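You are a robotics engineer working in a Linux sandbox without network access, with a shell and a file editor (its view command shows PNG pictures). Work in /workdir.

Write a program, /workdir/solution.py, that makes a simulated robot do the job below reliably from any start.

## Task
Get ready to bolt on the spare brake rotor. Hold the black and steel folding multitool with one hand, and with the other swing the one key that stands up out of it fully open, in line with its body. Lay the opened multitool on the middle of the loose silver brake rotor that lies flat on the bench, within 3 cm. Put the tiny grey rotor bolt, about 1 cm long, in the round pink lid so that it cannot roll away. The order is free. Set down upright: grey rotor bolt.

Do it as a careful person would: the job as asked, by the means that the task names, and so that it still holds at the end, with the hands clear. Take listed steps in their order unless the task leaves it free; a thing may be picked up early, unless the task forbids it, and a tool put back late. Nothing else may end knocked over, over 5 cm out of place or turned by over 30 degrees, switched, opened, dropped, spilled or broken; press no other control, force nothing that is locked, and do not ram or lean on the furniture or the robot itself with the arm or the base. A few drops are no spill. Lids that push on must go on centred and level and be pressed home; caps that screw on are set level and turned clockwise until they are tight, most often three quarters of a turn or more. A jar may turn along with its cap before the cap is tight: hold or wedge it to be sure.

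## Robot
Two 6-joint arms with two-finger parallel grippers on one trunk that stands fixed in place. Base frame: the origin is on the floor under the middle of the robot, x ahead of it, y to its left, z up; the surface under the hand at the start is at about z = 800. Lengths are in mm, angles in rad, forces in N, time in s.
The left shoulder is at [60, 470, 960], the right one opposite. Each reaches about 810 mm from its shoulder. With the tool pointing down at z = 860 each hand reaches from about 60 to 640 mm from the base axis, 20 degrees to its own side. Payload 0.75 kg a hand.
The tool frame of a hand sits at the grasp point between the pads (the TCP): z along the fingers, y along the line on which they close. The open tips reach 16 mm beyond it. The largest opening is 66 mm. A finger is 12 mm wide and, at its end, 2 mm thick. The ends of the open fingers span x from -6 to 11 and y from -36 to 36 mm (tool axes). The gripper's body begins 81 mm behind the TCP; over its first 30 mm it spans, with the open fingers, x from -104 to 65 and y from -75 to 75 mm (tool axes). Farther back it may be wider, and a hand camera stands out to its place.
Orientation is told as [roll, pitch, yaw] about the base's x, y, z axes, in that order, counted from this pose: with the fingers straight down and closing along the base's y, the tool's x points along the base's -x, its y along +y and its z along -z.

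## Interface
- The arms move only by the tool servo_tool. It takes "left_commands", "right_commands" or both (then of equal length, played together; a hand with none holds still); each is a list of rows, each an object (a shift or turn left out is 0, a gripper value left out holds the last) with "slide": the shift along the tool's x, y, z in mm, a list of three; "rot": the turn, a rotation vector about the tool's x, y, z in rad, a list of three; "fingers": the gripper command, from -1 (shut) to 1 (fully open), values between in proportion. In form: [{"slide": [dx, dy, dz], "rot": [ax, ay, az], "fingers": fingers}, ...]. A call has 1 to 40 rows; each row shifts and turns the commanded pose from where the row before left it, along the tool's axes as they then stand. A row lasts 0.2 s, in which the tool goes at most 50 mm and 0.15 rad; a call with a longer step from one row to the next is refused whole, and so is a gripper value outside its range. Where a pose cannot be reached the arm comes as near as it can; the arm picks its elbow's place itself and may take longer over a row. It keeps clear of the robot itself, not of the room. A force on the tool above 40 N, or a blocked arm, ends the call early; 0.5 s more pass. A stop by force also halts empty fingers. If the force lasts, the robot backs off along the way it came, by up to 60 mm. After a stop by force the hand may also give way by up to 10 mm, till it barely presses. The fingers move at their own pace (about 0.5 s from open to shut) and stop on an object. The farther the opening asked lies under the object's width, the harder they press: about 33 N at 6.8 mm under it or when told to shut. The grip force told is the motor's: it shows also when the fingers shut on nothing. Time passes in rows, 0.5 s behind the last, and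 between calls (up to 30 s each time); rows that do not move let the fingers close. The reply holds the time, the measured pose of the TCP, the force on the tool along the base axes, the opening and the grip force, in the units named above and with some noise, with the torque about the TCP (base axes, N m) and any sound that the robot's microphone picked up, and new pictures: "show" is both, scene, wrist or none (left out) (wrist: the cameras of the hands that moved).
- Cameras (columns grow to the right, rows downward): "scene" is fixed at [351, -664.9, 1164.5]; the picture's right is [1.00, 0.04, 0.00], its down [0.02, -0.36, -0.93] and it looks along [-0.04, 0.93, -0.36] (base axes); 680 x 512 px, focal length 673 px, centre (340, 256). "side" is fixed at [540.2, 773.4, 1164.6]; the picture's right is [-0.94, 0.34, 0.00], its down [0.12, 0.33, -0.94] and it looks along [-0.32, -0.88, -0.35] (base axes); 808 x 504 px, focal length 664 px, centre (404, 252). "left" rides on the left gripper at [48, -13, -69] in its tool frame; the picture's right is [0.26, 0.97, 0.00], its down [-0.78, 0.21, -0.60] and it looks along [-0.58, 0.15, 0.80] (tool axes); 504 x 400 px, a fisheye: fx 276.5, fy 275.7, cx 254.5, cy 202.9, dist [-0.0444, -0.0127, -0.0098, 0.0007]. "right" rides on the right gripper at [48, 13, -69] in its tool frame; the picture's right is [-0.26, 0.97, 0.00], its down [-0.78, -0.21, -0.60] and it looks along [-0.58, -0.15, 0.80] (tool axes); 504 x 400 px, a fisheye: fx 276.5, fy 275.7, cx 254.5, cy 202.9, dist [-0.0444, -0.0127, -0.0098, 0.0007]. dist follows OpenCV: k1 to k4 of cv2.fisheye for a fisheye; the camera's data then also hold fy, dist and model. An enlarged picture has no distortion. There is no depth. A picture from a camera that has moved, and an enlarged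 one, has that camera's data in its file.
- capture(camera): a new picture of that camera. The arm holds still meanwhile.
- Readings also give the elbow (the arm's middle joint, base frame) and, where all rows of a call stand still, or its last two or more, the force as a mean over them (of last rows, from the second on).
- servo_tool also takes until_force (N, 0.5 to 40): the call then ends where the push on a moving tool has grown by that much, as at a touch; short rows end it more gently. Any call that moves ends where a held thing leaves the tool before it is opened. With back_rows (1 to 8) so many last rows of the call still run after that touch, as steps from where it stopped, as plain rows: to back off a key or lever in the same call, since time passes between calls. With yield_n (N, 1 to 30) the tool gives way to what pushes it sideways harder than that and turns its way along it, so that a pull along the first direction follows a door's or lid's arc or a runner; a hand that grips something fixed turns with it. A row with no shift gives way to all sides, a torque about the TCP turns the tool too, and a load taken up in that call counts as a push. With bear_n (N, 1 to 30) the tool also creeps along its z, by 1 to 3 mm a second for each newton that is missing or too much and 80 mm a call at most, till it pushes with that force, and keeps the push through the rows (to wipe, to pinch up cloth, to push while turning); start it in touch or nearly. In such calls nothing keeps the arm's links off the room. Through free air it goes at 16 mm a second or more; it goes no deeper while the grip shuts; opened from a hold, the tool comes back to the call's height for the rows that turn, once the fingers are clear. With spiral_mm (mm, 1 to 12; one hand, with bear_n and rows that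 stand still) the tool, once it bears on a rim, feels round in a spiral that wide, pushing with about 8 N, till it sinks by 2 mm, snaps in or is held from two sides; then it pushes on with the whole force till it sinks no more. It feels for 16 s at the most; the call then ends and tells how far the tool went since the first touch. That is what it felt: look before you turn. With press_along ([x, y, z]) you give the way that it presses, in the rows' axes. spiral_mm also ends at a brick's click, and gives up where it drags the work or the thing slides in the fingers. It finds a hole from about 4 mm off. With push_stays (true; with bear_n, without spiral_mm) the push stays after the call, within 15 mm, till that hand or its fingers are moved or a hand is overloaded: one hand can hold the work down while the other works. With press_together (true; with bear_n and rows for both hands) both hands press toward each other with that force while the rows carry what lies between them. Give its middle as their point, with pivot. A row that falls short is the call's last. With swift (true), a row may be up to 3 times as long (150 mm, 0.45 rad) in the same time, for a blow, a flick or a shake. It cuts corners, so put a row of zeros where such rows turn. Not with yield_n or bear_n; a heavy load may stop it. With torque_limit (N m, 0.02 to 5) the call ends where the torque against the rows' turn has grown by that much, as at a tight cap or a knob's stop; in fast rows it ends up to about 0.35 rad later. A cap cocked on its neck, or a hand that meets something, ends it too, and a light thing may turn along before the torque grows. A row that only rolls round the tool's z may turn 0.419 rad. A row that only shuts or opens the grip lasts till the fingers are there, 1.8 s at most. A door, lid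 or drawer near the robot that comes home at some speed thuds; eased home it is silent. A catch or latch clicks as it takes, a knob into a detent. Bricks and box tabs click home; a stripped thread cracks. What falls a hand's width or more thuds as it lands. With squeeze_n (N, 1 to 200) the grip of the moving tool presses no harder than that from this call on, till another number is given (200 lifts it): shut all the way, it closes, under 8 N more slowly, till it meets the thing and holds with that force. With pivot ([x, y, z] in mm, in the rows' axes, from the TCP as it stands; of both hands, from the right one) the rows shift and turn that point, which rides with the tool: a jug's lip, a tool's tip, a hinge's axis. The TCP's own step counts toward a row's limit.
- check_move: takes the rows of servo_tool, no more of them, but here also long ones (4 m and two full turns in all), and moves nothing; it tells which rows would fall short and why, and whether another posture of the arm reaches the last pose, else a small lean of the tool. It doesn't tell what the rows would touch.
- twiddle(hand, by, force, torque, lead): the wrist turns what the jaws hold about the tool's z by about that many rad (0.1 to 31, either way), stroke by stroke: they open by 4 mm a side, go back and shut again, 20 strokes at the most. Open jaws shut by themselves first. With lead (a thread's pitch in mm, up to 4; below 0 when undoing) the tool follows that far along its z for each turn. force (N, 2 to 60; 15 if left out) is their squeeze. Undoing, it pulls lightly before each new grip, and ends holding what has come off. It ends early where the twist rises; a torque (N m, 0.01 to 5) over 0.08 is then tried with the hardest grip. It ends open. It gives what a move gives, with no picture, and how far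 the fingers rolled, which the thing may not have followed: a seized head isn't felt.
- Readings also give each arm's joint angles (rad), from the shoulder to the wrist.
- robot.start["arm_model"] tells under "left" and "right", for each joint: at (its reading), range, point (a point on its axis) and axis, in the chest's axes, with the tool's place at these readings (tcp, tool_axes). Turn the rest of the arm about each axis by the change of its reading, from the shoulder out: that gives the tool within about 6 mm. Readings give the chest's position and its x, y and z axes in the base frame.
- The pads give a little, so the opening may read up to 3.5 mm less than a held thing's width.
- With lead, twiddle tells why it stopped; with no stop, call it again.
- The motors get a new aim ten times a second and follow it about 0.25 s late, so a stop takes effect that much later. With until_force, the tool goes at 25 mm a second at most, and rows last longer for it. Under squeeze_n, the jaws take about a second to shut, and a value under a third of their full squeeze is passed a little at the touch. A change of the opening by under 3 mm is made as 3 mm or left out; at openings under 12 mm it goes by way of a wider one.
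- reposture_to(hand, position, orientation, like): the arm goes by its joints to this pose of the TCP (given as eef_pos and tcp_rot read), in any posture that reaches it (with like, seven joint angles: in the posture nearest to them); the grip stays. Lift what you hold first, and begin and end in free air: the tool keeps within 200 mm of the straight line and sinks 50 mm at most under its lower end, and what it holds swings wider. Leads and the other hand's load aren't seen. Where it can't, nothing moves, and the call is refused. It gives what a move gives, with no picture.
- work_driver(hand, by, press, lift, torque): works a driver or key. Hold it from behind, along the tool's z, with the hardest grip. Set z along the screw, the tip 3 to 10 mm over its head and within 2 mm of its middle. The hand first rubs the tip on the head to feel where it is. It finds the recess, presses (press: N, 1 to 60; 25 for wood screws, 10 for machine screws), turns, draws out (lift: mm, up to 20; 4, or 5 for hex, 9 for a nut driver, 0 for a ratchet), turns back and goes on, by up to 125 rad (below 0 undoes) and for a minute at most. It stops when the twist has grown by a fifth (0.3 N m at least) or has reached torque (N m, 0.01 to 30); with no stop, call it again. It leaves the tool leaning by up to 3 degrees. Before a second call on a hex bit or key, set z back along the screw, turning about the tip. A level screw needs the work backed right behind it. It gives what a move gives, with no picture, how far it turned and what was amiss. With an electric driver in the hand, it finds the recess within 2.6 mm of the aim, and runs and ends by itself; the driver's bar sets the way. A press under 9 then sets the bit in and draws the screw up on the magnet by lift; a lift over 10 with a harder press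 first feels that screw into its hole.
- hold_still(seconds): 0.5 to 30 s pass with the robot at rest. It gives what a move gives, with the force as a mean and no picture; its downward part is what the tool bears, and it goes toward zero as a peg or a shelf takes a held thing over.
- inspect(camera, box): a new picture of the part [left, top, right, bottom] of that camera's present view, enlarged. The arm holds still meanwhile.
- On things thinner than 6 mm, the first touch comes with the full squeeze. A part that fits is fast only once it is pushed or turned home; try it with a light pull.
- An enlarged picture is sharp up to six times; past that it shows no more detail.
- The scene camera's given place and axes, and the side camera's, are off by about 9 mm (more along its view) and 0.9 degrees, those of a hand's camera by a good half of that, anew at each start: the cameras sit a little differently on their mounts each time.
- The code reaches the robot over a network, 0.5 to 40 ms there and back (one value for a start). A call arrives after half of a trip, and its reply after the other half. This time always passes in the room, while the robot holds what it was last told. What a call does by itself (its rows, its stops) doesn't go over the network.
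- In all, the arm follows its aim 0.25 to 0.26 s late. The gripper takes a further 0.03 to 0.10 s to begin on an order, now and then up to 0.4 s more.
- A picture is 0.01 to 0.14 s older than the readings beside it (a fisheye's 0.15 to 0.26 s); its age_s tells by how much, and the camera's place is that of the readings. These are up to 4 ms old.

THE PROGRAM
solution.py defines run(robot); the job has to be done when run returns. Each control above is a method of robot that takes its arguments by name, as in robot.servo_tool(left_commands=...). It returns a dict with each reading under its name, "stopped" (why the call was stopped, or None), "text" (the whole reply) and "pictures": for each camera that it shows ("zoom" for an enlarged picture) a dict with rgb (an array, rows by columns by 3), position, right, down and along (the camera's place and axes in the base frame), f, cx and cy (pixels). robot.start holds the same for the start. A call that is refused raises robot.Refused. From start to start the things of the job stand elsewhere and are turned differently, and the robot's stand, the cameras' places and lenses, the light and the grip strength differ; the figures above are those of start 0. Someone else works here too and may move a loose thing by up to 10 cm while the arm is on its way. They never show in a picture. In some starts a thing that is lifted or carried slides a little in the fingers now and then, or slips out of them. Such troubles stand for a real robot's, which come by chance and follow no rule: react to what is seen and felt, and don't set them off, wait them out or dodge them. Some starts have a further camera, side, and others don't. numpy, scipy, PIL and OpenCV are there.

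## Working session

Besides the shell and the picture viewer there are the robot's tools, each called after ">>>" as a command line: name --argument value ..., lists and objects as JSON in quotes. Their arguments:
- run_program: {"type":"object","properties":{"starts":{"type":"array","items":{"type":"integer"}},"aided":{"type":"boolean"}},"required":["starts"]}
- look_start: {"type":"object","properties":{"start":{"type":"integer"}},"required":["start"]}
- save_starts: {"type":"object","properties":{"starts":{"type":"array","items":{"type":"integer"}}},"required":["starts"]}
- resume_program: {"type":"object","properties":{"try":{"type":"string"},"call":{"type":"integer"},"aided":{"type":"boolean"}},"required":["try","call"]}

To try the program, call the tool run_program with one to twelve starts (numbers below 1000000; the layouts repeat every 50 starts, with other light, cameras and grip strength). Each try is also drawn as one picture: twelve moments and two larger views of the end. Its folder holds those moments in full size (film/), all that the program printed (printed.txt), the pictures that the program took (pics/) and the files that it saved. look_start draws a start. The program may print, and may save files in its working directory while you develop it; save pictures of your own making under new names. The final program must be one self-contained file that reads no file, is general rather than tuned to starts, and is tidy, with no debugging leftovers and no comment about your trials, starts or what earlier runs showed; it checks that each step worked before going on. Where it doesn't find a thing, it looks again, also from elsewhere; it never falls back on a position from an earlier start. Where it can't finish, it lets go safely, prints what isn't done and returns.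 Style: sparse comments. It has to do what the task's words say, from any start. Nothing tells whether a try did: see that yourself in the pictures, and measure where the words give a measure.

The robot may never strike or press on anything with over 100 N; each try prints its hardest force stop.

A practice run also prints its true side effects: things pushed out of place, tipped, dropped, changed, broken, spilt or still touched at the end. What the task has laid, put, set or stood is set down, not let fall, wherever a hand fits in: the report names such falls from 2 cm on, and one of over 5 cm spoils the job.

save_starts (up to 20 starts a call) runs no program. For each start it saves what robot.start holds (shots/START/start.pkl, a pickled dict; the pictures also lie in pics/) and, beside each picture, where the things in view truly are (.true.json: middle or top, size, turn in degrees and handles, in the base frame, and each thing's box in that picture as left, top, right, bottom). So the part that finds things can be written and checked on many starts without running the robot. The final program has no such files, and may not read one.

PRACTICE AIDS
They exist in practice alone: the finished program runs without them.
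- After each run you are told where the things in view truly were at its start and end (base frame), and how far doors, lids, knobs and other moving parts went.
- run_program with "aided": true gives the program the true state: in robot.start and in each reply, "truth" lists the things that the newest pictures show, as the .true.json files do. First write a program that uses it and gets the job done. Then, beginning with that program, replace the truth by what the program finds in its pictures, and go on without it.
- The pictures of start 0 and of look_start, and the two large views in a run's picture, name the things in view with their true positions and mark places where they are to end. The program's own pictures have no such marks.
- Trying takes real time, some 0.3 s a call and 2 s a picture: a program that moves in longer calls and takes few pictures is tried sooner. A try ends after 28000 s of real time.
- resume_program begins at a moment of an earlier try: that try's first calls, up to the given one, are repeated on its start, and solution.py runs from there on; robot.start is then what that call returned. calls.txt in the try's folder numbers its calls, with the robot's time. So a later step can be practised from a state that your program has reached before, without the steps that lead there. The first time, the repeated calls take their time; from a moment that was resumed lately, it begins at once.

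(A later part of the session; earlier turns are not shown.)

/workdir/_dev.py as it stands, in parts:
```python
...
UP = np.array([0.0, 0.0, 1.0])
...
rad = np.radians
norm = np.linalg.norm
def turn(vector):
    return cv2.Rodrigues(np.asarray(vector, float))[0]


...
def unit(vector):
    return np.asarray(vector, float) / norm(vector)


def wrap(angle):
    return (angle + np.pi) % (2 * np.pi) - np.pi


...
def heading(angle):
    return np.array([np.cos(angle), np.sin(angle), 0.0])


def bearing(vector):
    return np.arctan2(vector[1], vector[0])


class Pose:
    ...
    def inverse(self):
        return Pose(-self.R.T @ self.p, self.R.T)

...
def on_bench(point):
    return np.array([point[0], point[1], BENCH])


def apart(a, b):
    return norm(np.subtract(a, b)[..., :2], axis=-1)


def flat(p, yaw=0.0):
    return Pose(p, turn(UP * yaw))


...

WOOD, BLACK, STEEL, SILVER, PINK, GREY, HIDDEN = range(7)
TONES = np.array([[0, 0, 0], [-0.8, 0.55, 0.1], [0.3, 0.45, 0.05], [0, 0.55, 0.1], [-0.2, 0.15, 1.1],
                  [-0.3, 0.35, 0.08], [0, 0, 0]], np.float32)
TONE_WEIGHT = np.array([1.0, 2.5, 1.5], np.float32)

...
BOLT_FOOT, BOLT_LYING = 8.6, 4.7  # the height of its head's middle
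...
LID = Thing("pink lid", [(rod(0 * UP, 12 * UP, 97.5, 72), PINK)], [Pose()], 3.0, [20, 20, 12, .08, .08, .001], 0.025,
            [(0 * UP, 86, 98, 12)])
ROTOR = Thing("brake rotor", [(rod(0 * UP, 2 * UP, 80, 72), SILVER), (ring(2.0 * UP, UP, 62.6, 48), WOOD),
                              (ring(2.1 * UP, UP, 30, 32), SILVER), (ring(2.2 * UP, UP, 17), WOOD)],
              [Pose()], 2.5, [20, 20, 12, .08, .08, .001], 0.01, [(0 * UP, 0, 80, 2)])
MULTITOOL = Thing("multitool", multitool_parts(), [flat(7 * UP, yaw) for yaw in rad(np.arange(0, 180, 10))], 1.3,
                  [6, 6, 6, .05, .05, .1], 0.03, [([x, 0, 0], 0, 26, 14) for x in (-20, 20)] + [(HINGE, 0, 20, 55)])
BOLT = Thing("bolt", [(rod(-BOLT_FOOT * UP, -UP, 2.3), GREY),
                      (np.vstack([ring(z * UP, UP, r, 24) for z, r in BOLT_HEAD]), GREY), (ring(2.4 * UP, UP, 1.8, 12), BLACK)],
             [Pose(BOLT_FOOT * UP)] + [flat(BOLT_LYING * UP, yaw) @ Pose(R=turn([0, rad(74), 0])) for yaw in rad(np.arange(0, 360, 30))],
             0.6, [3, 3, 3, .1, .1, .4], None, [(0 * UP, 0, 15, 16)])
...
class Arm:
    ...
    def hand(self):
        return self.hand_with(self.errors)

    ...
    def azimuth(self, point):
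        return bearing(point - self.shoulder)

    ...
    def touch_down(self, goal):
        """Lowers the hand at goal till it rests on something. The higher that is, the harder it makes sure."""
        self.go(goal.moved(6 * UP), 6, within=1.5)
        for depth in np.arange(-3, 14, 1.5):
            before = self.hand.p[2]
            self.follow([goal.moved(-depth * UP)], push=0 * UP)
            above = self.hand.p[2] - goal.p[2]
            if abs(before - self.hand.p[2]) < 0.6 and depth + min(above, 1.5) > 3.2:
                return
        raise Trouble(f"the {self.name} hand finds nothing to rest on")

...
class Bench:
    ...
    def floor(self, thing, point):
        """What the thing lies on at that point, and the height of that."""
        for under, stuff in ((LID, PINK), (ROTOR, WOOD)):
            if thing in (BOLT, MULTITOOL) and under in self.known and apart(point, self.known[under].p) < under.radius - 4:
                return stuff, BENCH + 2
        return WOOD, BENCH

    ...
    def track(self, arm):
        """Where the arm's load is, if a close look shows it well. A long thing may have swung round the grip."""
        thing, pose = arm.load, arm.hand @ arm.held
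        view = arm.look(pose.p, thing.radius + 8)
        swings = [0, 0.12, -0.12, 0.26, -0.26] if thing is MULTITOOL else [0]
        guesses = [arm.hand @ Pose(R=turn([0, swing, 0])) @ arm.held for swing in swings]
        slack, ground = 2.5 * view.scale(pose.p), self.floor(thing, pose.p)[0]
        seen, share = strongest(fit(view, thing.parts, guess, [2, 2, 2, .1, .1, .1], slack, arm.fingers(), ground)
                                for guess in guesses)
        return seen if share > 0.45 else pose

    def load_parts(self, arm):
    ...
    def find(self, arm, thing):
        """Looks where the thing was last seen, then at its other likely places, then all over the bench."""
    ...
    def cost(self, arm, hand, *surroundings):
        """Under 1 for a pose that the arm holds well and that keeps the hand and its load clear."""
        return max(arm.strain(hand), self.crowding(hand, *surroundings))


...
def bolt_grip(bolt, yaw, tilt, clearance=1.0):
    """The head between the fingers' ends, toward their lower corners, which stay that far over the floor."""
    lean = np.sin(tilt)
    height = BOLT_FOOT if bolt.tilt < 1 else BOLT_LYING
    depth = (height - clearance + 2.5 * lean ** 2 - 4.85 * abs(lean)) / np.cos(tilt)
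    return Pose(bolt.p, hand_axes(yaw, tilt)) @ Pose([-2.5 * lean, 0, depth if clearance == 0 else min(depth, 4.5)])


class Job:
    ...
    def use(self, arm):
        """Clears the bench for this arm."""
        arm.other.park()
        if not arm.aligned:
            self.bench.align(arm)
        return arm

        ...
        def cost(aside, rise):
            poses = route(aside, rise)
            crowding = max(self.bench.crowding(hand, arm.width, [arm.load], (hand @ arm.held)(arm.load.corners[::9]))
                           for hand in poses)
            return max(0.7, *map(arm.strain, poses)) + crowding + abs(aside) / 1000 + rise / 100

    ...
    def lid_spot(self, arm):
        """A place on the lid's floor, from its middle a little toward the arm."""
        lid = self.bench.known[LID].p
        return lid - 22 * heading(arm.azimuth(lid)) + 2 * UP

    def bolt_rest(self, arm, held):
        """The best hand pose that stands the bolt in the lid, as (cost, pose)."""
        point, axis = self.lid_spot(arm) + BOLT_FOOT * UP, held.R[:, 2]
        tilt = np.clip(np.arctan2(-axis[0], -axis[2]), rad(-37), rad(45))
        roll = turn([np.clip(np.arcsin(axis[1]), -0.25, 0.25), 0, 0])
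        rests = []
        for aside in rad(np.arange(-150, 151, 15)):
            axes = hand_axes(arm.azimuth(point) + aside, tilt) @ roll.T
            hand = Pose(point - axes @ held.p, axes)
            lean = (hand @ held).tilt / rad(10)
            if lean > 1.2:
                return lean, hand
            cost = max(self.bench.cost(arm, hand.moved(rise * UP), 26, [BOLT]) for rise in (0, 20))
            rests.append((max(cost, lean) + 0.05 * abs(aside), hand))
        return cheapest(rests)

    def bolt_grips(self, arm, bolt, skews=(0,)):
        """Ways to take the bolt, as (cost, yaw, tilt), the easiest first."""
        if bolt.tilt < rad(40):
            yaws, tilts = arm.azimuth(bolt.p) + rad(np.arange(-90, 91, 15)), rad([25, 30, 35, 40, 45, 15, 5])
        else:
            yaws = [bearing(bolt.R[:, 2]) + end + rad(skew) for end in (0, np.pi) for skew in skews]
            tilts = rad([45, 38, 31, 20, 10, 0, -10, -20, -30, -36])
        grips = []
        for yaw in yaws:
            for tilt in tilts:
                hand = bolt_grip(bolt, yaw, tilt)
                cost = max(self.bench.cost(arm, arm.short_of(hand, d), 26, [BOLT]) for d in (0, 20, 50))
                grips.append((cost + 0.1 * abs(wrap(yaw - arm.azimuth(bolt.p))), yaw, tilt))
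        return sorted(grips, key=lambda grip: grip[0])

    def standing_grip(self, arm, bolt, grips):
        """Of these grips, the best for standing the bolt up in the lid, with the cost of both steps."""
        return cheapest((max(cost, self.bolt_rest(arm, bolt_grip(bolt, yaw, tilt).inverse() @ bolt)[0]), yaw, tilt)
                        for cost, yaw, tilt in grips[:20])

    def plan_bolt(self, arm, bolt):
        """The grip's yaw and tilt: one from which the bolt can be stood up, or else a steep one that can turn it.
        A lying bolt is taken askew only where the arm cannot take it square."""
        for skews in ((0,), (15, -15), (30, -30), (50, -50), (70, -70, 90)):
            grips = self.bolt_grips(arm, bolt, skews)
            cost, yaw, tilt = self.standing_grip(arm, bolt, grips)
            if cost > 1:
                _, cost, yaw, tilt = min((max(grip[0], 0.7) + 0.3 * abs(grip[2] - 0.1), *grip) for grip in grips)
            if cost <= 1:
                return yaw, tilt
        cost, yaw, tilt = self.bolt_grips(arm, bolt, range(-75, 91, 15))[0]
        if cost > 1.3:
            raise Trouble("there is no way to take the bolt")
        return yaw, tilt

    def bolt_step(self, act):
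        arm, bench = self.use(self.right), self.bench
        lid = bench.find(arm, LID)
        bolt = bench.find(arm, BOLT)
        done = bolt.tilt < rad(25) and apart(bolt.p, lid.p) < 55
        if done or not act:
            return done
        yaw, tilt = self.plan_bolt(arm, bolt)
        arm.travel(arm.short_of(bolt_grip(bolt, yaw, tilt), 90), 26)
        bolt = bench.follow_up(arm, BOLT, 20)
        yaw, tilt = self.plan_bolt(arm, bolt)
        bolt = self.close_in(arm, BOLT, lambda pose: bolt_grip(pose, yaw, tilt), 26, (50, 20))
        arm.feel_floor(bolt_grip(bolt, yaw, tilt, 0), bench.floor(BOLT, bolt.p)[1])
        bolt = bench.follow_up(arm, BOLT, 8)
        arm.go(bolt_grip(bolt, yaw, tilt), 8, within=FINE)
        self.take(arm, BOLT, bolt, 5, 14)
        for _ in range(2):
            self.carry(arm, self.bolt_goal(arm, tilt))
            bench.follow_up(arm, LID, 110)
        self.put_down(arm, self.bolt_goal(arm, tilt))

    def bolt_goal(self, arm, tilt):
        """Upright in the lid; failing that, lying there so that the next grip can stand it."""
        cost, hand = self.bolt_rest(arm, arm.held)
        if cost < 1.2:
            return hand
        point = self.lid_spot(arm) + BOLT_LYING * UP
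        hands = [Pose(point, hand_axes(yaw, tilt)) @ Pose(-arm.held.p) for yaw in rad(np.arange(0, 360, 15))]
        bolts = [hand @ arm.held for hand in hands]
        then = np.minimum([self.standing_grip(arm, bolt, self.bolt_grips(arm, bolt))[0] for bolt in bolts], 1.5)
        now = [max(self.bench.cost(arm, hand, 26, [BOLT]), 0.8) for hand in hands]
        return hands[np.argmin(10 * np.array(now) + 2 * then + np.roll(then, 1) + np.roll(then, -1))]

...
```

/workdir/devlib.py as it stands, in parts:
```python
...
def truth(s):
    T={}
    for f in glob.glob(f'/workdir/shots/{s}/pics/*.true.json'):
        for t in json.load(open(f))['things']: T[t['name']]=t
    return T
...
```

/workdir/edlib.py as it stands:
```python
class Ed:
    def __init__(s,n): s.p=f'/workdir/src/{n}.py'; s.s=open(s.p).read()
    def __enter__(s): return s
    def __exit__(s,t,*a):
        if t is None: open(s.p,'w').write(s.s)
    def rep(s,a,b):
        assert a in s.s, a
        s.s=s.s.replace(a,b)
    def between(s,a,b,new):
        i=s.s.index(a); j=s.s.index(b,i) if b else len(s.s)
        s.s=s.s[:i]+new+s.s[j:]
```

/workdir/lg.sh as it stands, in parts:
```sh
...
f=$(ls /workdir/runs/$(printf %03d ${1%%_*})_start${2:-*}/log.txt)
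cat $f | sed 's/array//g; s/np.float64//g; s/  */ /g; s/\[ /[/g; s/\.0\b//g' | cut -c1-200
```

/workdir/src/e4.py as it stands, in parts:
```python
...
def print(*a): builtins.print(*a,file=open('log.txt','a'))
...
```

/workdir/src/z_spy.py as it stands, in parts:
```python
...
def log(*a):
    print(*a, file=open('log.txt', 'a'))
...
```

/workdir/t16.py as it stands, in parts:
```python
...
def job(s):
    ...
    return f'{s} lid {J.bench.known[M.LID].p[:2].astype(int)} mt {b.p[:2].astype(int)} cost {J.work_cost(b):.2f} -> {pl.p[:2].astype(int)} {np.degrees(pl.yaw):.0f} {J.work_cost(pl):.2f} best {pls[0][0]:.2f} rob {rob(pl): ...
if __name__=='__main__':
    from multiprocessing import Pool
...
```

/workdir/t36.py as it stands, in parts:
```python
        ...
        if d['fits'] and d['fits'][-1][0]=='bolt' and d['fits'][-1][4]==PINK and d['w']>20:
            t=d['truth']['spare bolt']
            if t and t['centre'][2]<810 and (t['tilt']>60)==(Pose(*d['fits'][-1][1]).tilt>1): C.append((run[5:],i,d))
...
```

```bash
cd /workdir && python3 - <<'E'
from edlib import Ed
with Ed('b_view') as e:
    e.between('WOOD, BLACK, STEEL, SILVER','TONE_WEIGHT =','''WOOD, BLACK, STEEL, SILVER, PINK, GREY, LID_FLOOR, HIDDEN = range(8)
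# Against the wood. The lid's floor stands out less from steel than its pink would say, since steel mirrors it.
TONES = np.array([[0, 0, 0], [-0.8, 0.55, 0.1], [0.3, 0.45, 0.05], [0, 0.55, 0.1], [-0.2, 0.15, 1.1],
                  [-0.3, 0.35, 0.08], [0.33, 0.25, 0.43], [0, 0, 0]], np.float32)
''')
with Ed('c_arm') as e:
    e.rep('''            if abs(before - self.hand.p[2]) < 0.6 and depth + min(above, 1.5) > 3.2:
                return
''','''            stays = abs(before - self.hand.p[2]) < 0.6 and depth + min(above, 1.5) > 3.2
            if stays or (self.load and depth > 2 and depth + above > 4.5):
                return
''')
with Ed('d_job') as e:
    e.rep("((LID, PINK), (ROTOR, WOOD))","((LID, LID_FLOOR), (ROTOR, WOOD))")
    e.rep('''        return seen if share > 0.45 else pose
''','''        if thing is BOLT:  # too small to tell its distance
            seen.p = view.eye + unit(seen.p - view.eye) * norm(pose.p - view.eye)
        return seen if share > 0.45 else pose
''')
    e.rep("        return lid - 22 * heading(arm.azimuth(lid)) + 2 * UP","        return lid - np.clip(apart(lid, arm.shoulder) - 540, 22, 45) * heading(arm.azimuth(lid)) + 2 * UP")
    e.rep("rests.append((max(cost, lean) + 0.05 * abs(aside), hand))","rests.append((max(cost, lean) + 0.15 * lean + 0.05 * abs(aside), hand))")
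    e.rep("tilts = rad([45, 38, 31, 20, 10, 0, -10, -20, -30, -36])","tilts = rad([45, 38, 31, 20, 10, 0, -10, -20, -30, -36, 51])")
    e.rep("rad([25, 30, 35, 40, 45, 15, 5])","rad([25, 30, 35, 40, 45, 15, 5, 51])")
    e.rep('''    def plan_bolt(self, arm, bolt):''','''    def stand_cost(self, arm, bolt):
        return self.standing_grip(arm, bolt, self.bolt_grips(arm, bolt))[0]

    def plan_bolt(self, arm, bolt):''')
    e.rep('''        then = np.minimum([self.standing_grip(arm, bolt, self.bolt_grips(arm, bolt))[0] for bolt in bolts], 1.5)
''','''        then = np.minimum([self.stand_cost(arm, hand @ arm.held) for hand in hands], 1.5)
''')
    e.rep('''        bolts = [hand @ arm.held for hand in hands]
''','')
    e.rep("apart(bolt.p, lid.p) < 55","apart(bolt.p, lid.p) < 62")
    e.rep('''            return done
        yaw, tilt''','''            return done
        if self.stand_cost(self.left, bolt) < min(self.stand_cost(arm, bolt) - 0.3, 0.9):
            arm = self.use(self.left)
            bench.find(arm, LID)
            bolt = bench.find(arm, BOLT)
        yaw, tilt''')
E
cat > t34.py <<'E'
from t16 import *
from _dev import *
def lay(p,yaw,h): return flat(on_bench(p)+(BOLT_LYING+h)*UP,yaw)@Pose(R=turn([0,rad(74),0]))
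def one(s):
    rng=np.random.default_rng(s+100); out=[]
    J=job(s); B=J.bench; b0=on_bench(truth(s)['spare bolt']['centre']); del B.known[BOLT]
    while len(out)<9:
        kind=0 if len(out)<5 else 1 if len(out)<8 else 2
        p=b0+rng.uniform(50,100)*heading(rng.uniform(0,7))
        if kind==1: p=J.lid_spot(J.right)+rng.normal(0,6,3)*[1,1,0]
        elif kind==0 and (apart(p,B.known[LID].p)<112 or apart(p,B.known[ROTOR].p)<95 or apart(p,B.known[MULTITOOL].p)<55 or p[0]<240): continue
        yaw=rng.uniform(-np.pi,np.pi); bolt=lay(p,yaw,2*kind) if kind<2 else Pose(b0+BOLT_FOOT*UP); log=[]
        for n in range(1,7):
            a=J.left if J.stand_cost(J.left,bolt)<min(J.stand_cost(J.right,bolt)-.3,.9) else J.right
            try: y,t=J.plan_bolt(a,bolt)
            except Trouble: n=99; break
            grip=bolt_grip(bolt,y,t); a.held=grip.inverse()@bolt; rest=J.bolt_goal(a,t); b2=rest@a.held
            log.append((a.name[0],round(np.degrees(wrap(bearing(bolt.R[:,2])-a.azimuth(bolt.p)))),round(np.degrees(wrap(y-bearing(bolt.R[:,2])))),round(np.degrees(t)),round(B.cost(a,grip,26,[BOLT]),2),round(B.cost(a,rest,26,[BOLT]),2),round(np.degrees(b2.tilt))))
            if b2.tilt<rad(13): break
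            bolt=lay(b2.p,bearing(b2.R[:,2])+rng.normal(0,.1),2)
        else: n=50
        out.append((s,kind,n,log))
    return out
if __name__=='__main__':
    from multiprocessing import Pool
    from collections import Counter
    R=sum(Pool(2).map(one,range(50)),[])
    for il in (0,1,2):
        X=[r for r in R if r[1]==il]; G=[l for r in X for l in r[3]]
        print(il,sorted(Counter(r[2] for r in X).items()),Counter(l[0] for l in G),'tilts',sorted(Counter(l[3] for l in G).items()),'leans',sorted(Counter(l[6] for l in G).items()))
    for r in R:
        if r[2]>2: print(str(r).replace("np.float64",""))
E
time python3 t34.py
```

```text
0 [(1, 176), (2, 74)] Counter({'r': 323, 'l': 1}) tilts [(-36, 24), (-30, 73), (-20, 1), (-10, 2), (0, 2), (10, 36), (20, 19), (31, 27), (38, 98), (45, 38), (51, 4)] leans [(0, 221), (1, 1), (2, 2), (3, 2), (4, 2), (6, 22), (74, 74)]
1 [(1, 134), (2, 16)] Counter({'r': 150, 'l': 16}) tilts [(-36, 17), (-30, 39), (10, 15), (20, 1), (31, 19), (38, 71), (45, 4)] leans [(0, 131), (6, 19), (74, 16)]
2 [(1, 50)] Counter({'r': 50}) tilts [(5, 25), (15, 17), (25, 6), (45, 2)] leans [(0, 50)]
real	3m48.829s
user	7m2.734s
sys	0m0.310s
```

```bash
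cd /workdir; ls; wc -l src/*.py; cat build.sh; ls runs | tail -30
```

```text
__pycache__
_dev.py
bolts.pkl
build.sh
cal.pkl
devlib.py
edlib.py
ev.sh
fing.pkl
held.pkl
inlid.pkl
keys.pkl
kin.pkl
lg.sh
mont.py
o1.txt
o2.txt
pics
runs
shots
solution.py
src
src_bak26
src_bak27
src_old
start0
summ.py
t1.py
t10.py
t11.py
t12.py
t13.py
t14.py
t15.py
t16.py
t17.py
t18.py
t19.py
t2.py
t20.py
t21.py
t22.py
t23.py
t24.py
t25.py
t26.py
t27.py
t28.py
t29.py
t3.py
t30.py
t31.py
t32.py
t33.npy
t33.py
t34.py
t35.py
t36.py
t37.py
t38.py
t4.py
t5.py
t6.py
t7.py
t8.py
t9.py
tips.pkl
tm.py
v
vlib.py
vw.py
   82 src/a_geom.py
  288 src/b_view.py
  288 src/c_arm.py
    1 src/cheat.py
  584 src/d_job.py
   21 src/e1.py
   21 src/e10.py
   27 src/e11.py
   24 src/e12.py
   23 src/e2.py
   27 src/e3.py
   21 src/e4.py
   26 src/e5.py
   24 src/e6.py
   12 src/e7.py
   96 src/e8.py
   22 src/e9.py
    1 src/nobolt.py
   85 src/x_arm.py
   44 src/x_base.py
   18 src/x_kin.py
  129 src/z_spy.py
 1864 total
#!/bin/bash
cd /workdir/src; cat $(for n in "$@"; do echo $n.py; done) > ../solution.py; python3 -m py_compile ../solution.py
027_start29
027_start32
027_start4
027_start47
027_start5
027_start9
028_start17
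028_start18
028_start19
028_start20
028_start22
028_start23
028_start25
028_start26
028_start27
028_start29
028_start31
028_start33
029_start13
029_start3
029_start35
029_start36
029_start37
029_start38
029_start40
029_start41
029_start42
029_start43
029_start44
029_start46
```

```bash
cd /workdir; cat src/d_job.py | head -520
```

```text
# ---------------------------------------------------------------- finding things

class Bench:
    """Knows where the things were last seen, and looks for them."""

    def __init__(self, robot):
        self.known, self.leads, self.key_seen, self.troubles = {}, {}, False, 0
        self.survey(View(robot.start["pictures"]["scene"]))

    def survey(self, view):
        tiles = [on_bench([x, y]) for x in (300, 440, 580) for y in np.arange(-420, 430, 140)]
        tiles = [tile for tile in tiles if view.inside(view.project(tile), -60)]
        for thing in (LID, ROTOR, MULTITOOL, BOLT):
            rests = thing.rests[:1] if thing is BOLT else thing.rests
            found = [f for tile in tiles for f in search(view, thing.parts, rests, tile, 75, 1.7 * thing.cell, count=2)]
            poses = []
            for score, pose in sorted(found, key=lambda f: -f[0]):
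                if score > 0.2 and all(apart(pose.p, other.p) > max(thing.radius, 50) for other in poses):
                    poses.append(pose)
            if poses and thing is LID:
                pose, share = fit(view, LID.parts, poses[0], [50, 50, 30, .03, .03, .001], 16)
                if share > 0.5:
                    view.camera, poses[0] = levelled(pose) @ view.camera, levelled(pose) @ pose
            self.leads[thing] = [pose.p for pose in poses[1:5]]
            if poses:
                self.known[thing] = poses[0]

    def floor(self, thing, point):
        """What the thing lies on at that point, and the height of that."""
        for under, stuff in ((LID, LID_FLOOR), (ROTOR, WOOD)):
            if thing in (BOLT, MULTITOOL) and under in self.known and apart(point, self.known[under].p) < under.radius - 4:
                return stuff, BENCH + 2
        return WOOD, BENCH

    def spot(self, arm, thing, guess, radius, last=None):
        """The thing's pose, if the arm's camera now shows it within radius of guess. last: how it lay just before."""
        ground, height = self.floor(thing, guess)
        centre, hidden = np.append(guess[:2], height), arm.fingers() + self.load_parts(arm)
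        wide = arm.look(centre, thing.radius + radius)
        cell = max(thing.cell, min(2 * thing.cell, 0.8 / wide.scale(centre)))
        lifts = [0] if thing is BOLT else [0, -4, 4] if arm.aligned else [0, -7, 7, -14, 14]
        found = [(score, rest, lift) for lift in lifts
                 for score, rest in search(wide, thing.parts, thing.rests, centre + lift * UP, radius, cell, hidden, 4, ground)]
        if last and thing is BOLT:
            same = search(wide, thing.parts, [last.moved(-centre)], centre, min(radius, 12), cell, hidden, 1, ground)
            found += [(score + 0.3, rest, 0) for score, rest in same]
        for score, rest, lift in sorted(found, key=lambda f: -f[0])[:4]:
            if score < (0.25 if thing is BOLT else 0.15):
                break
            if thing is BOLT and radius > 50:  # too small in this picture to tell how it lies
                if self.spot(arm, thing, rest.p, 4):
                    return self.known[thing]
                continue
            view = arm.look(rest.p, thing.radius + 8) if radius > thing.radius / 2 else wide
            slack = view.scale(rest.p) * (cell + 0.05 * thing.radius + 0.5)
            pose, share = self.settle(view, thing, rest, slack, hidden, ground)
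            if share > {BOLT: max(1.05 - score, 0.3), MULTITOOL: 0.45}.get(thing, 0.55):
                self.known[thing] = self.laid(arm, thing, view.camera.inverse() @ pose, rest.moved(-lift * UP))
                return self.known[thing]

    def settle(self, view, thing, rest, slack, hidden, ground):
        """The best fit near rest. The multitool looks much the same from both ends; its keys tell which is which."""
        if thing is not MULTITOOL:
            return fit(view, thing.parts, rest, thing.freedom, slack, hidden, ground)
        fits = [fit(view, thing.parts, rest @ flat([0, aside, 0], yaw), thing.freedom, slack, hidden)
                for aside in (0, -4.5, 4.5) for yaw in (0, -0.07, 0.07)]
        fits.sort(key=lambda found: -found[1])
        ends = [fit(view, thing.parts, pose @ flat(0 * UP, end), thing.freedom, 6, hidden)
                for pose, _ in fits[:3] for end in (0, np.pi)]
        last = self.known.get(thing, rest)
        trust = 0.06 if self.key_seen and apart(last.p, rest.p) < 30 else 0
        return max(ends, key=lambda found: found[1] + 0.2 * key_angle(view, found[0])[1] + trust * np.cos(found[0].yaw - last.yaw))

    def laid(self, arm, thing, seen, rest):
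        """The pose that the camera sees, put along its ray onto the bench."""
        if thing.wobble and not arm.load:
            arm.learn(seen, rest.p[2], thing.wobble)
        pose, eye = arm.camera @ seen, arm.camera.p
        yaw = bearing(pose.R[:, 2]) - rest.yaw if rest.tilt > 1 else pose.yaw - rest.yaw
        return Pose(eye + (pose.p - eye) * (rest.p[2] - eye[2]) / (pose.p[2] - eye[2]), turn(yaw * UP) @ rest.R)

    def track(self, arm):
        """Where the arm's load is, if a close look shows it well. A long thing may have swung round the grip."""
        thing, pose = arm.load, arm.hand @ arm.held
        view = arm.look(pose.p, thing.radius + 8)
        swings = [0, 0.12, -0.12, 0.26, -0.26] if thing is MULTITOOL else [0]
        guesses = [arm.hand @ Pose(R=turn([0, swing, 0])) @ arm.held for swing in swings]
        slack, ground = 2.5 * view.scale(pose.p), self.floor(thing, pose.p)[0]
        seen, share = strongest(fit(view, thing.parts, guess, [2, 2, 2, .1, .1, .1], slack, arm.fingers(), ground)
                                for guess in guesses)
        if thing is BOLT:  # too small to tell its distance
            seen.p = view.eye + unit(seen.p - view.eye) * norm(pose.p - view.eye)
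        return seen if share > 0.45 else pose

    def load_parts(self, arm):
        if not arm.load:
            return []
        return [((arm.hand @ arm.held)(arm.load.corners), HIDDEN)]

    def view_point(self, arm, thing, point):
        """Where to look at it from; each trouble turns this another way."""
        return arm.facing(on_bench(point), 190, 0.15 if thing is BOLT else 0.5, 0.5 * np.sin(2 * self.troubles))

    def find(self, arm, thing):
        """Looks where the thing was last seen, then at its other likely places, then all over the bench."""
        last = [self.known[thing].p] if thing in self.known else []
        grid = [on_bench([x, y]) for y in np.arange(-360, 361, 144) for x in (330, 500)]
        grid.sort(key=lambda point: apart(point, (last or [arm.shoulder])[0]))
        for guess in last + self.leads.pop(thing, []) + grid:
            view_point = self.view_point(arm, thing, guess)
            if arm.strain(view_point) < 1:
                arm.travel(view_point)
                pose = self.spot(arm, thing, guess, 35) or self.spot(arm, thing, guess, 115)
                if pose:
                    return pose
        raise Trouble(f"the {thing.name} is not to be found")

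    def follow_up(self, arm, thing, radius=12):
        pose = self.spot(arm, thing, self.known[thing].p, radius, self.known[thing])
        if not pose:
            raise Trouble(f"the {thing.name} is no longer where it was")
        return pose

    def key(self, arm):
        """How far the multitool's key is open, and how clearly the arm's camera now shows that."""
        body = self.follow_up(arm, MULTITOOL, 30)
        angle, clarity = key_angle(arm.look(body(HINGE / 2), 72), body)
        self.key_seen = clarity > 0.55
        return angle, clarity

    def align(self, arm):
        """Learns how the hand truly stands, from several views of a round thing."""
        thing = arm.landmark
        point = self.known[thing].p if thing in self.known else on_bench([400, arm.shoulder[1] / 2])
        arm.find_own_tips([arm.facing(point, 190, tilt, aside) for aside, tilt in ((0, 0.5), (-0.8, 0.1), (0.8, 0.1))])
        point = self.find(arm, thing).p
        for aside, tilt in ((-1.0, 0.6), (0, 0.75), (1.0, 0.6)):
            arm.travel(arm.facing(point, 165, tilt, aside))
            point = self.follow_up(arm, thing, 35).p
        arm.aligned = True
        if arm.other.aligned:
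            self.agree(arm, arm.other.landmark)

    def agree(self, arm, thing):
        """Makes this arm put things where the other one, which saw that thing last, puts them."""
        before = self.known[thing]
        shift = before.p - self.find(arm, thing).p
        if norm(shift) < 35:
            arm.errors[9:] += shift
            self.known.update({thing: before, arm.landmark: self.known[arm.landmark].moved(shift)})

    def gap(self, points, skip=(), solid=False):
        """The least distance of these points from the things on the bench and from the robot's own plate."""
        gaps = [np.maximum(points[:, 0] - 195, points[:, 2] - BENCH - 48)]
        for thing, pose in self.known.items():
            for middle, inner, outer, height in () if thing in skip else thing.bulk:
                away = apart(points, pose(middle))
                gaps.append(np.maximum(away - outer if solid else np.maximum(away - outer, inner - away),
                                       points[:, 2] - BENCH - height))
        return np.min(gaps)

    def crowding(self, hand, opening, skip=(), load=np.zeros((0, 3))):
        """0 with 15 mm of room round the hand and the points of its load, 1 with 3 mm."""
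        fingers = np.vstack([points for d in (0, 18, 36) for points, _ in finger_parts(opening, d, d + 9, BLACK)])
        housing = hand(HOUSING)
        gap = min(self.gap(hand(fingers), skip), self.gap(np.vstack([housing, load]), skip, solid=True),
                  housing[:, 2].min() - BENCH - 4)
        return max(0, (15 - gap) / 12)

    def cost(self, arm, hand, *surroundings):
        """Under 1 for a pose that the arm holds well and that keeps the hand and its load clear."""
        return max(arm.strain(hand), self.crowding(hand, *surroundings))


# ---------------------------------------------------------------- the job

ROUNDS = 12
HOLD_TILT = rad(43)
CROSS, FORK = 40.0, 18.0  # the openings for the key's first and last stretch


def body_grip(body, along=-22.0, yaw=0.0, tilt=HOLD_TILT):
    return Pose(body([along, 0, -2.5]), hand_axes(body.yaw + yaw, tilt))


def key_cross(body, angle, gap=0.0):
    """The flat of one finger across the upright key, that far behind it."""
    axes = turn([0, rad(8), 0]) @ hand_axes(np.pi / 2, rad(48))
    behind = gap + 1 + 9 * abs(np.sin(angle - rad(92)))
    return body @ Pose(HINGE + 41 * key_way(angle), axes) @ Pose([0, behind - CROSS / 2, 12])


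def key_fork(body, angle, gap=0.0):
    """The end of one finger on the leaning key, square to its way and that far behind it."""
    lean, way = np.interp(angle, rad([100, 180]), rad([3, 16])), key_way(angle + np.pi / 2)
    axes = turn(rad(27) * way) @ turn([0, lean, 0]) @ hand_axes(np.pi / 2)
    return body @ Pose(HINGE + 39 * key_way(angle) - (2.2 + gap) * way, axes) @ Pose([-0.7, -FORK / 2, 0])


def bolt_grip(bolt, yaw, tilt, clearance=1.0):
    """The head between the fingers' ends, toward their lower corners, which stay that far over the floor."""
    lean = np.sin(tilt)
    height = BOLT_FOOT if bolt.tilt < 1 else BOLT_LYING
    depth = (height - clearance + 2.5 * lean ** 2 - 4.85 * abs(lean)) / np.cos(tilt)
    return Pose(bolt.p, hand_axes(yaw, tilt)) @ Pose([-2.5 * lean, 0, depth if clearance == 0 else min(depth, 4.5)])


class Job:
    def __init__(self, robot):
        self.left, self.right = Arm(robot, "left", ROTOR), Arm(robot, "right", LID)
        self.left.other, self.right.other = self.right, self.left
        self.bench = Bench(robot)
        self.faults = (Trouble, robot.Refused)
        self.strokes = 0

    def use(self, arm):
        """Clears the bench for this arm."""
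        arm.other.park()
        if not arm.aligned:
            self.bench.align(arm)
        return arm

    def close_in(self, arm, thing, grip_for, opening, stages):
        """Brings the open fingers near the thing, looking again at each stage."""
        arm.travel(arm.short_of(grip_for(self.bench.known[thing]), stages[0]), opening)
        pose = self.bench.follow_up(arm, thing, 30)
        for distance in stages[1:]:
            arm.go(arm.short_of(grip_for(pose), distance), 12, within=2.5)
            pose = self.bench.follow_up(arm, thing, 8)
        return pose

    def take(self, arm, thing, pose, least, most):
        held = arm.hand.inverse() @ pose
        arm.grip(*np.linspace(arm.width, most, 4)[1:], (least + most) / 2, least, 0, 0)
        if not least < arm.width < most:
            raise Trouble(f"the fingers did not get the {thing.name}")
        if thing is MULTITOOL:  # its flat sides turn to the pads
            held = Pose(R=turn(np.cross(held.R[:, 1], [0, np.sign(held.R[1, 1]), 0]))) @ held
        arm.load, arm.held = thing, Pose(held.p * [1, 0, 1], held.R)

    def check_hold(self, arm):
        """Sees how the load now sits in the fingers."""
        thing = arm.load
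        if arm.width < 3:
            raise Trouble(f"the {thing.name} slipped out")
        pose = self.bench.track(arm)
        change = (arm.hand @ arm.held).inverse() @ pose
        if norm(change.p) > 3.5 or norm(turn_of(change.R)[:2 if thing is BOLT else 3]) > 2 * (thing.wobble or 0.09):
            arm.held = arm.hand.inverse() @ pose

    def carry(self, arm, goal):
        """Takes the load, low over the bench and round what stands there, to above the hand's goal."""
        def raised(hand):
            return hand.moved((BENCH + 21 - (hand @ arm.held)(arm.load.corners)[:, 2].min()) * UP)

        def route(aside, rise):
            bow = aside * np.cross(UP, end.p - start.p) / max(apart(end.p, start.p), 1) + rise * UP
            return [raised(hand).moved(np.sin(np.pi * (k + 1) / len(hands)) * bow) for k, hand in enumerate(hands)]

        def cost(aside, rise):
            poses = route(aside, rise)
            crowding = max(self.bench.crowding(hand, arm.width, [arm.load], (hand @ arm.held)(arm.load.corners[::9]))
                           for hand in poses)
            return max(0.7, *map(arm.strain, poses)) + crowding + abs(aside) / 1000 + rise / 100

        start, end = raised(arm.hand), raised(goal)
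        if norm(start.p - arm.hand.p) > 6:
            arm.go(start, 6, within=4)
        hands = arm.path(start, end, 20)
        bows = [(aside, rise) for aside in (0, 40, -40, 80, -80, 120, -120) for rise in (0, 10)]
        arm.follow(route(*min(bows, key=lambda bow: cost(*bow))))
        self.check_hold(arm)

    def put_down(self, arm, goal):
        arm.touch_down(goal)
        self.release(arm)

    def release(self, arm):
        if arm.load:
            self.bench.known[arm.load] = arm.hand @ arm.held
        arm.load = None
        arm.grip(*(arm.width + np.minimum([4, 8, 16, 16], 16 if arm.width < 25 else 10)))

    def recover(self):
        """Sets down whatever is held and gets both hands clear."""
        for arm in (self.right, self.left):
            for step in (self.lower_load, self.release, Arm.park, Arm.sync):
                try:
                    step(arm)
                except self.faults:
                    pass

    def lower_load(self, arm):
        if arm.load and arm.width > 3:
            pose = arm.hand @ arm.held
            height = pose(arm.load.corners)[:, 2].min() - self.bench.floor(arm.load, pose.p)[1]
            if height > 2:
                arm.touch_down(arm.hand.moved(-height * UP))

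    # ------------------------------------------------------------ the bolt

    def lid_spot(self, arm):
        """A place on the lid's floor, from its middle a little toward the arm."""
        lid = self.bench.known[LID].p
        return lid - np.clip(apart(lid, arm.shoulder) - 540, 22, 45) * heading(arm.azimuth(lid)) + 2 * UP

    def bolt_rest(self, arm, held):
        """The best hand pose that stands the bolt in the lid, as (cost, pose)."""
        point, axis = self.lid_spot(arm) + BOLT_FOOT * UP, held.R[:, 2]
        tilt = np.clip(np.arctan2(-axis[0], -axis[2]), rad(-37), rad(45))
        roll = turn([np.clip(np.arcsin(axis[1]), -0.25, 0.25), 0, 0])
        rests = []
        for aside in rad(np.arange(-150, 151, 15)):
            axes = hand_axes(arm.azimuth(point) + aside, tilt) @ roll.T
            hand = Pose(point - axes @ held.p, axes)
            lean = (hand @ held).tilt / rad(10)
            if lean > 1.2:
                return lean, hand
            cost = max(self.bench.cost(arm, hand.moved(rise * UP), 26, [BOLT]) for rise in (0, 20))
            rests.append((max(cost, lean) + 0.15 * lean + 0.05 * abs(aside), hand))
        return cheapest(rests)

    def bolt_grips(self, arm, bolt, skews=(0,)):
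        """Ways to take the bolt, as (cost, yaw, tilt), the easiest first."""
        if bolt.tilt < rad(40):
            yaws, tilts = arm.azimuth(bolt.p) + rad(np.arange(-90, 91, 15)), rad([25, 30, 35, 40, 45, 15, 5, 51])
        else:
            yaws = [bearing(bolt.R[:, 2]) + end + rad(skew) for end in (0, np.pi) for skew in skews]
            tilts = rad([45, 38, 31, 20, 10, 0, -10, -20, -30, -36, 51])
        grips = []
        for yaw in yaws:
            for tilt in tilts:
                hand = bolt_grip(bolt, yaw, tilt)
                cost = max(self.bench.cost(arm, arm.short_of(hand, d), 26, [BOLT]) for d in (0, 20, 50))
                grips.append((cost + 0.1 * abs(wrap(yaw - arm.azimuth(bolt.p))), yaw, tilt))
        return sorted(grips, key=lambda grip: grip[0])

    def standing_grip(self, arm, bolt, grips):
        """Of these grips, the best for standing the bolt up in the lid, with the cost of both steps."""
        return cheapest((max(cost, self.bolt_rest(arm, bolt_grip(bolt, yaw, tilt).inverse() @ bolt)[0]), yaw, tilt)
                        for cost, yaw, tilt in grips[:20])

    def stand_cost(self, arm, bolt):
        return self.standing_grip(arm, bolt, self.bolt_grips(arm, bolt))[0]

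    def plan_bolt(self, arm, bolt):
        """The grip's yaw and tilt: one from which the bolt can be stood up, or else a steep one that can turn it.
        A lying bolt is taken askew only where the arm cannot take it square."""
        for skews in ((0,), (15, -15), (30, -30), (50, -50), (70, -70, 90)):
            grips = self.bolt_grips(arm, bolt, skews)
            cost, yaw, tilt = self.standing_grip(arm, bolt, grips)
            if cost > 1:
                _, cost, yaw, tilt = min((max(grip[0], 0.7) + 0.3 * abs(grip[2] - 0.1), *grip) for grip in grips)
            if cost <= 1:
                return yaw, tilt
        cost, yaw, tilt = self.bolt_grips(arm, bolt, range(-75, 91, 15))[0]
        if cost > 1.3:
            raise Trouble("there is no way to take the bolt")
        return yaw, tilt

    def bolt_step(self, act):
        arm, bench = self.use(self.right), self.bench
        lid = bench.find(arm, LID)
        bolt = bench.find(arm, BOLT)
        done = bolt.tilt < rad(25) and apart(bolt.p, lid.p) < 62
        if done or not act:
            return done
        if self.stand_cost(self.left, bolt) < min(self.stand_cost(arm, bolt) - 0.3, 0.9):
            arm = self.use(self.left)
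            bench.find(arm, LID)
            bolt = bench.find(arm, BOLT)
        yaw, tilt = self.plan_bolt(arm, bolt)
        arm.travel(arm.short_of(bolt_grip(bolt, yaw, tilt), 90), 26)
        bolt = bench.follow_up(arm, BOLT, 20)
        yaw, tilt = self.plan_bolt(arm, bolt)
        bolt = self.close_in(arm, BOLT, lambda pose: bolt_grip(pose, yaw, tilt), 26, (50, 20))
        arm.feel_floor(bolt_grip(bolt, yaw, tilt, 0), bench.floor(BOLT, bolt.p)[1])
        bolt = bench.follow_up(arm, BOLT, 8)
        arm.go(bolt_grip(bolt, yaw, tilt), 8, within=FINE)
        self.take(arm, BOLT, bolt, 5, 14)
        for _ in range(2):
            self.carry(arm, self.bolt_goal(arm, tilt))
            bench.follow_up(arm, LID, 110)
        self.put_down(arm, self.bolt_goal(arm, tilt))

    def bolt_goal(self, arm, tilt):
        """Upright in the lid; failing that, lying there so that the next grip can stand it."""
        cost, hand = self.bolt_rest(arm, arm.held)
        if cost < 1.2:
            return hand
        point = self.lid_spot(arm) + BOLT_LYING * UP
        hands = [Pose(point, hand_axes(yaw, tilt)) @ Pose(-arm.held.p) for yaw in rad(np.arange(0, 360, 15))]
        then = np.minimum([self.stand_cost(arm, hand @ arm.held) for hand in hands], 1.5)
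        now = [max(self.bench.cost(arm, hand, 26, [BOLT]), 0.8) for hand in hands]
        return hands[np.argmin(10 * np.array(now) + 2 * then + np.roll(then, 1) + np.roll(then, -1))]

    # ------------------------------------------------------------ the multitool

    def work_cost(self, body):
        """How well both hands can work on a multitool that lies there."""
        outline = body(np.vstack([block(np.linspace(-38, 38, 7), (-21, 21), (-7,)), block((50, 62, 74, 86), (2, 14), (-7,))]))
        cost = self.bench.cost(self.left, body_grip(body), 56, [MULTITOOL], outline)
        for push, angle in ((key_cross, 70), (key_cross, 125), (key_fork, 125), (key_fork, 180)) if cost < 1.5 else ():
            cost = max(cost, self.bench.cost(self.right, push(body, rad(angle)), FORK, [MULTITOOL]))
        return cost

    def work_places(self):
        """The best places for the two-handed work, as (cost, pose)."""
        places = [flat([x, y, BENCH + 7], -np.pi / 2) for x in np.arange(300, 561, 10) for y in np.arange(-100, 141, 15)]
        return sorted(((self.work_cost(place), place) for place in places), key=lambda rated: rated[0])[:50]

    def plan_shift(self, body, places):
        """The arm, grip and place that bring the body to one of these places, turned as near to it as they can."""
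        grips = [(arm, along, end, aside, tilt) for arm in (self.left, self.right) for end, along in ((0, -12), (np.pi, 4))
                 for aside in rad([0, 10, -10, 20, -20, 28, -28]) for tilt in rad([40, 47, 25, 5])]
        costs = [self.bench.cost(arm, body_grip(body, along, end + aside, tilt), 58, [MULTITOOL]) + abs(aside)
                 for arm, along, end, aside, tilt in grips]
        if min(costs) > 1.7:
            raise Trouble("the multitool is out of reach")
        plans = []
        for k in np.argsort(costs)[:10]:
            arm, along, end, aside, tilt = grips[k]
            for work, goal in places:
                twist = wrap(body.yaw - goal.yaw)
                for short in np.linspace(0, twist, 4, endpoint=False) if abs(twist) > 0.5 else [0]:
                    place = flat(goal.p, goal.yaw + short)
                    there = self.bench.cost(arm, body_grip(place, along, end, tilt), 50, [MULTITOOL])
                    rating = sum(max(cost, 0.25) ** 2 for cost in (costs[k], there, work)) + 0.4 * abs(short)
                    plans.append((rating + apart(place.p, body.p) / 2000, arm, (along, end + aside, tilt), place))
        return cheapest(plans)[1:]

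    def take_body(self, arm, *grip):
        body = self.close_in(arm, MULTITOOL, lambda pose: body_grip(pose, *grip), 58, (110, 45, 15))
        arm.go(body_grip(body, *grip), 8, within=FINE)
        self.take(arm, MULTITOOL, body, 34, 50)

    def shift(self, body, places):
        """Moves the multitool to where both hands reach it."""
        arm, grip, place = self.plan_shift(body, places)
        self.take_body(self.use(arm), *grip)
        self.carry(arm, place @ arm.held.inverse())
        self.put_down(arm, self.level_goal(arm, place))

    def level_goal(self, arm, place):
        """The hand's pose that lays the body at place, leaning no more than the housing allows."""
        hand = place @ arm.held.inverse()
        if hand(HOUSING)[:, 2].min() < BENCH + 12:
            hand = flat(place.p, place.yaw - (arm.hand @ arm.held).yaw) @ Pose(R=arm.hand.R) @ Pose(-arm.held.p)
        return hand.moved(max(0, place.p[2] - 7 - (hand @ arm.held)(MULTITOOL.corners)[:, 2].min()) * UP)

    def open_enough(self):
        """The least angle that counts as fully open; a little less for a key that many strokes got no farther."""
        return rad(max(178.4 - 0.5 * self.strokes, 174))

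    def see_key(self, arm):
        """The key's angle, seen from its side, and from elsewhere too if it does not show well."""
        body, readings = self.bench.known[MULTITOOL], []
        views = [backed(Pose(body(HINGE), hand_axes(yaw, tilt)), 110) for tilt in (0.55, 0.75, 0.35)
                 for yaw in arm.azimuth(body.p) + rad([0, 15, -15, 30, -30, 45, -45])]
        views.sort(key=lambda hand: 2 * max(arm.strain(hand), 0.5)
                   - abs(unit((hand @ arm.mount).p - body(HINGE)) @ body.R[:, 1]))
        for _ in range(3):
            arm.travel(views[0])
            readings.append(self.bench.key(arm))
            angle, clarity = strongest(readings)
            views = [hand for hand in views if norm(hand.p - views[0].p) > 35 and arm.strain(hand) < 1]
            if clarity > (0.65 if angle < rad(100) else 0.8) or not views:
                break
        if clarity < 0.55:
            raise Trouble("the key is not to be seen")
        return angle

    def stroke(self, body, push, angle, end, step):
        """Drives the key along its arc, as hard as its hinge asks, and follows the body where its holder yields."""
        arm, holder = self.right, self.left
        force = np.array([5.0, 0, 0])
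        for _ in range(20):
            last, angle, before = angle, min(angle + step, end), holder.hand.p
            frame = body.R @ np.transpose([key_way(angle + np.pi / 2), key_way(angle), [0, 1, 0]])
            arm.follow([push(body, a) for a in np.linspace(last, angle, 4)[1:]], push=frame @ force)
            body = body.moved(holder.hand.p - before)
            behind = (push(body, angle).p - arm.hand.p) @ frame
            force = np.clip(force + 0.5 * behind, [0, -6, -6], [30, 6, 6])
            if last == end or (angle == end and behind[0] < 2) or norm(behind[1:]) > 14:
                break
            if behind[0] > 8 and angle < end:
                angle -= step / 2
        arm.relax()
        self.bench.known[MULTITOOL] = body
        self.strokes += 1

    def swing_key(self):
        arm, holder, bench = self.right, self.left, self.bench
        for _ in range(7):
            arm.travel(key_cross(bench.known[MULTITOOL], rad(90)) @ Pose([25, 0, -70]), CROSS)
            angle, clarity = bench.key(arm)
            if clarity < 0.4:
                raise Trouble("the key is not to be seen")
            if angle > self.open_enough():
                break
            holder.follow([holder.hand] * 3, push=-14 * UP)
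            if angle < rad(112):
                body = bench.follow_up(arm, MULTITOOL, 12)
                arm.go(backed(key_cross(body, angle, 6), 30), 12, within=4)
                arm.go(key_cross(body, angle, 6), 10, within=4)
                self.stroke(body, key_cross, angle, rad(130), rad(12))
            else:
                body = self.close_in(arm, MULTITOOL, lambda pose: key_fork(pose, angle, 4), FORK, (50, 12))
                arm.go(key_fork(body, angle, 2), 8, within=(1.3, 2, 2))
                self.stroke(body, key_fork, angle, rad(186), rad(9))
            arm.go(backed(arm.hand, 25), 10, within=12)
            holder.relax()
        else:
            raise Trouble("the key does not open")
        arm.park()
        self.check_hold(holder)

    def rotor_place(self, arm):
```

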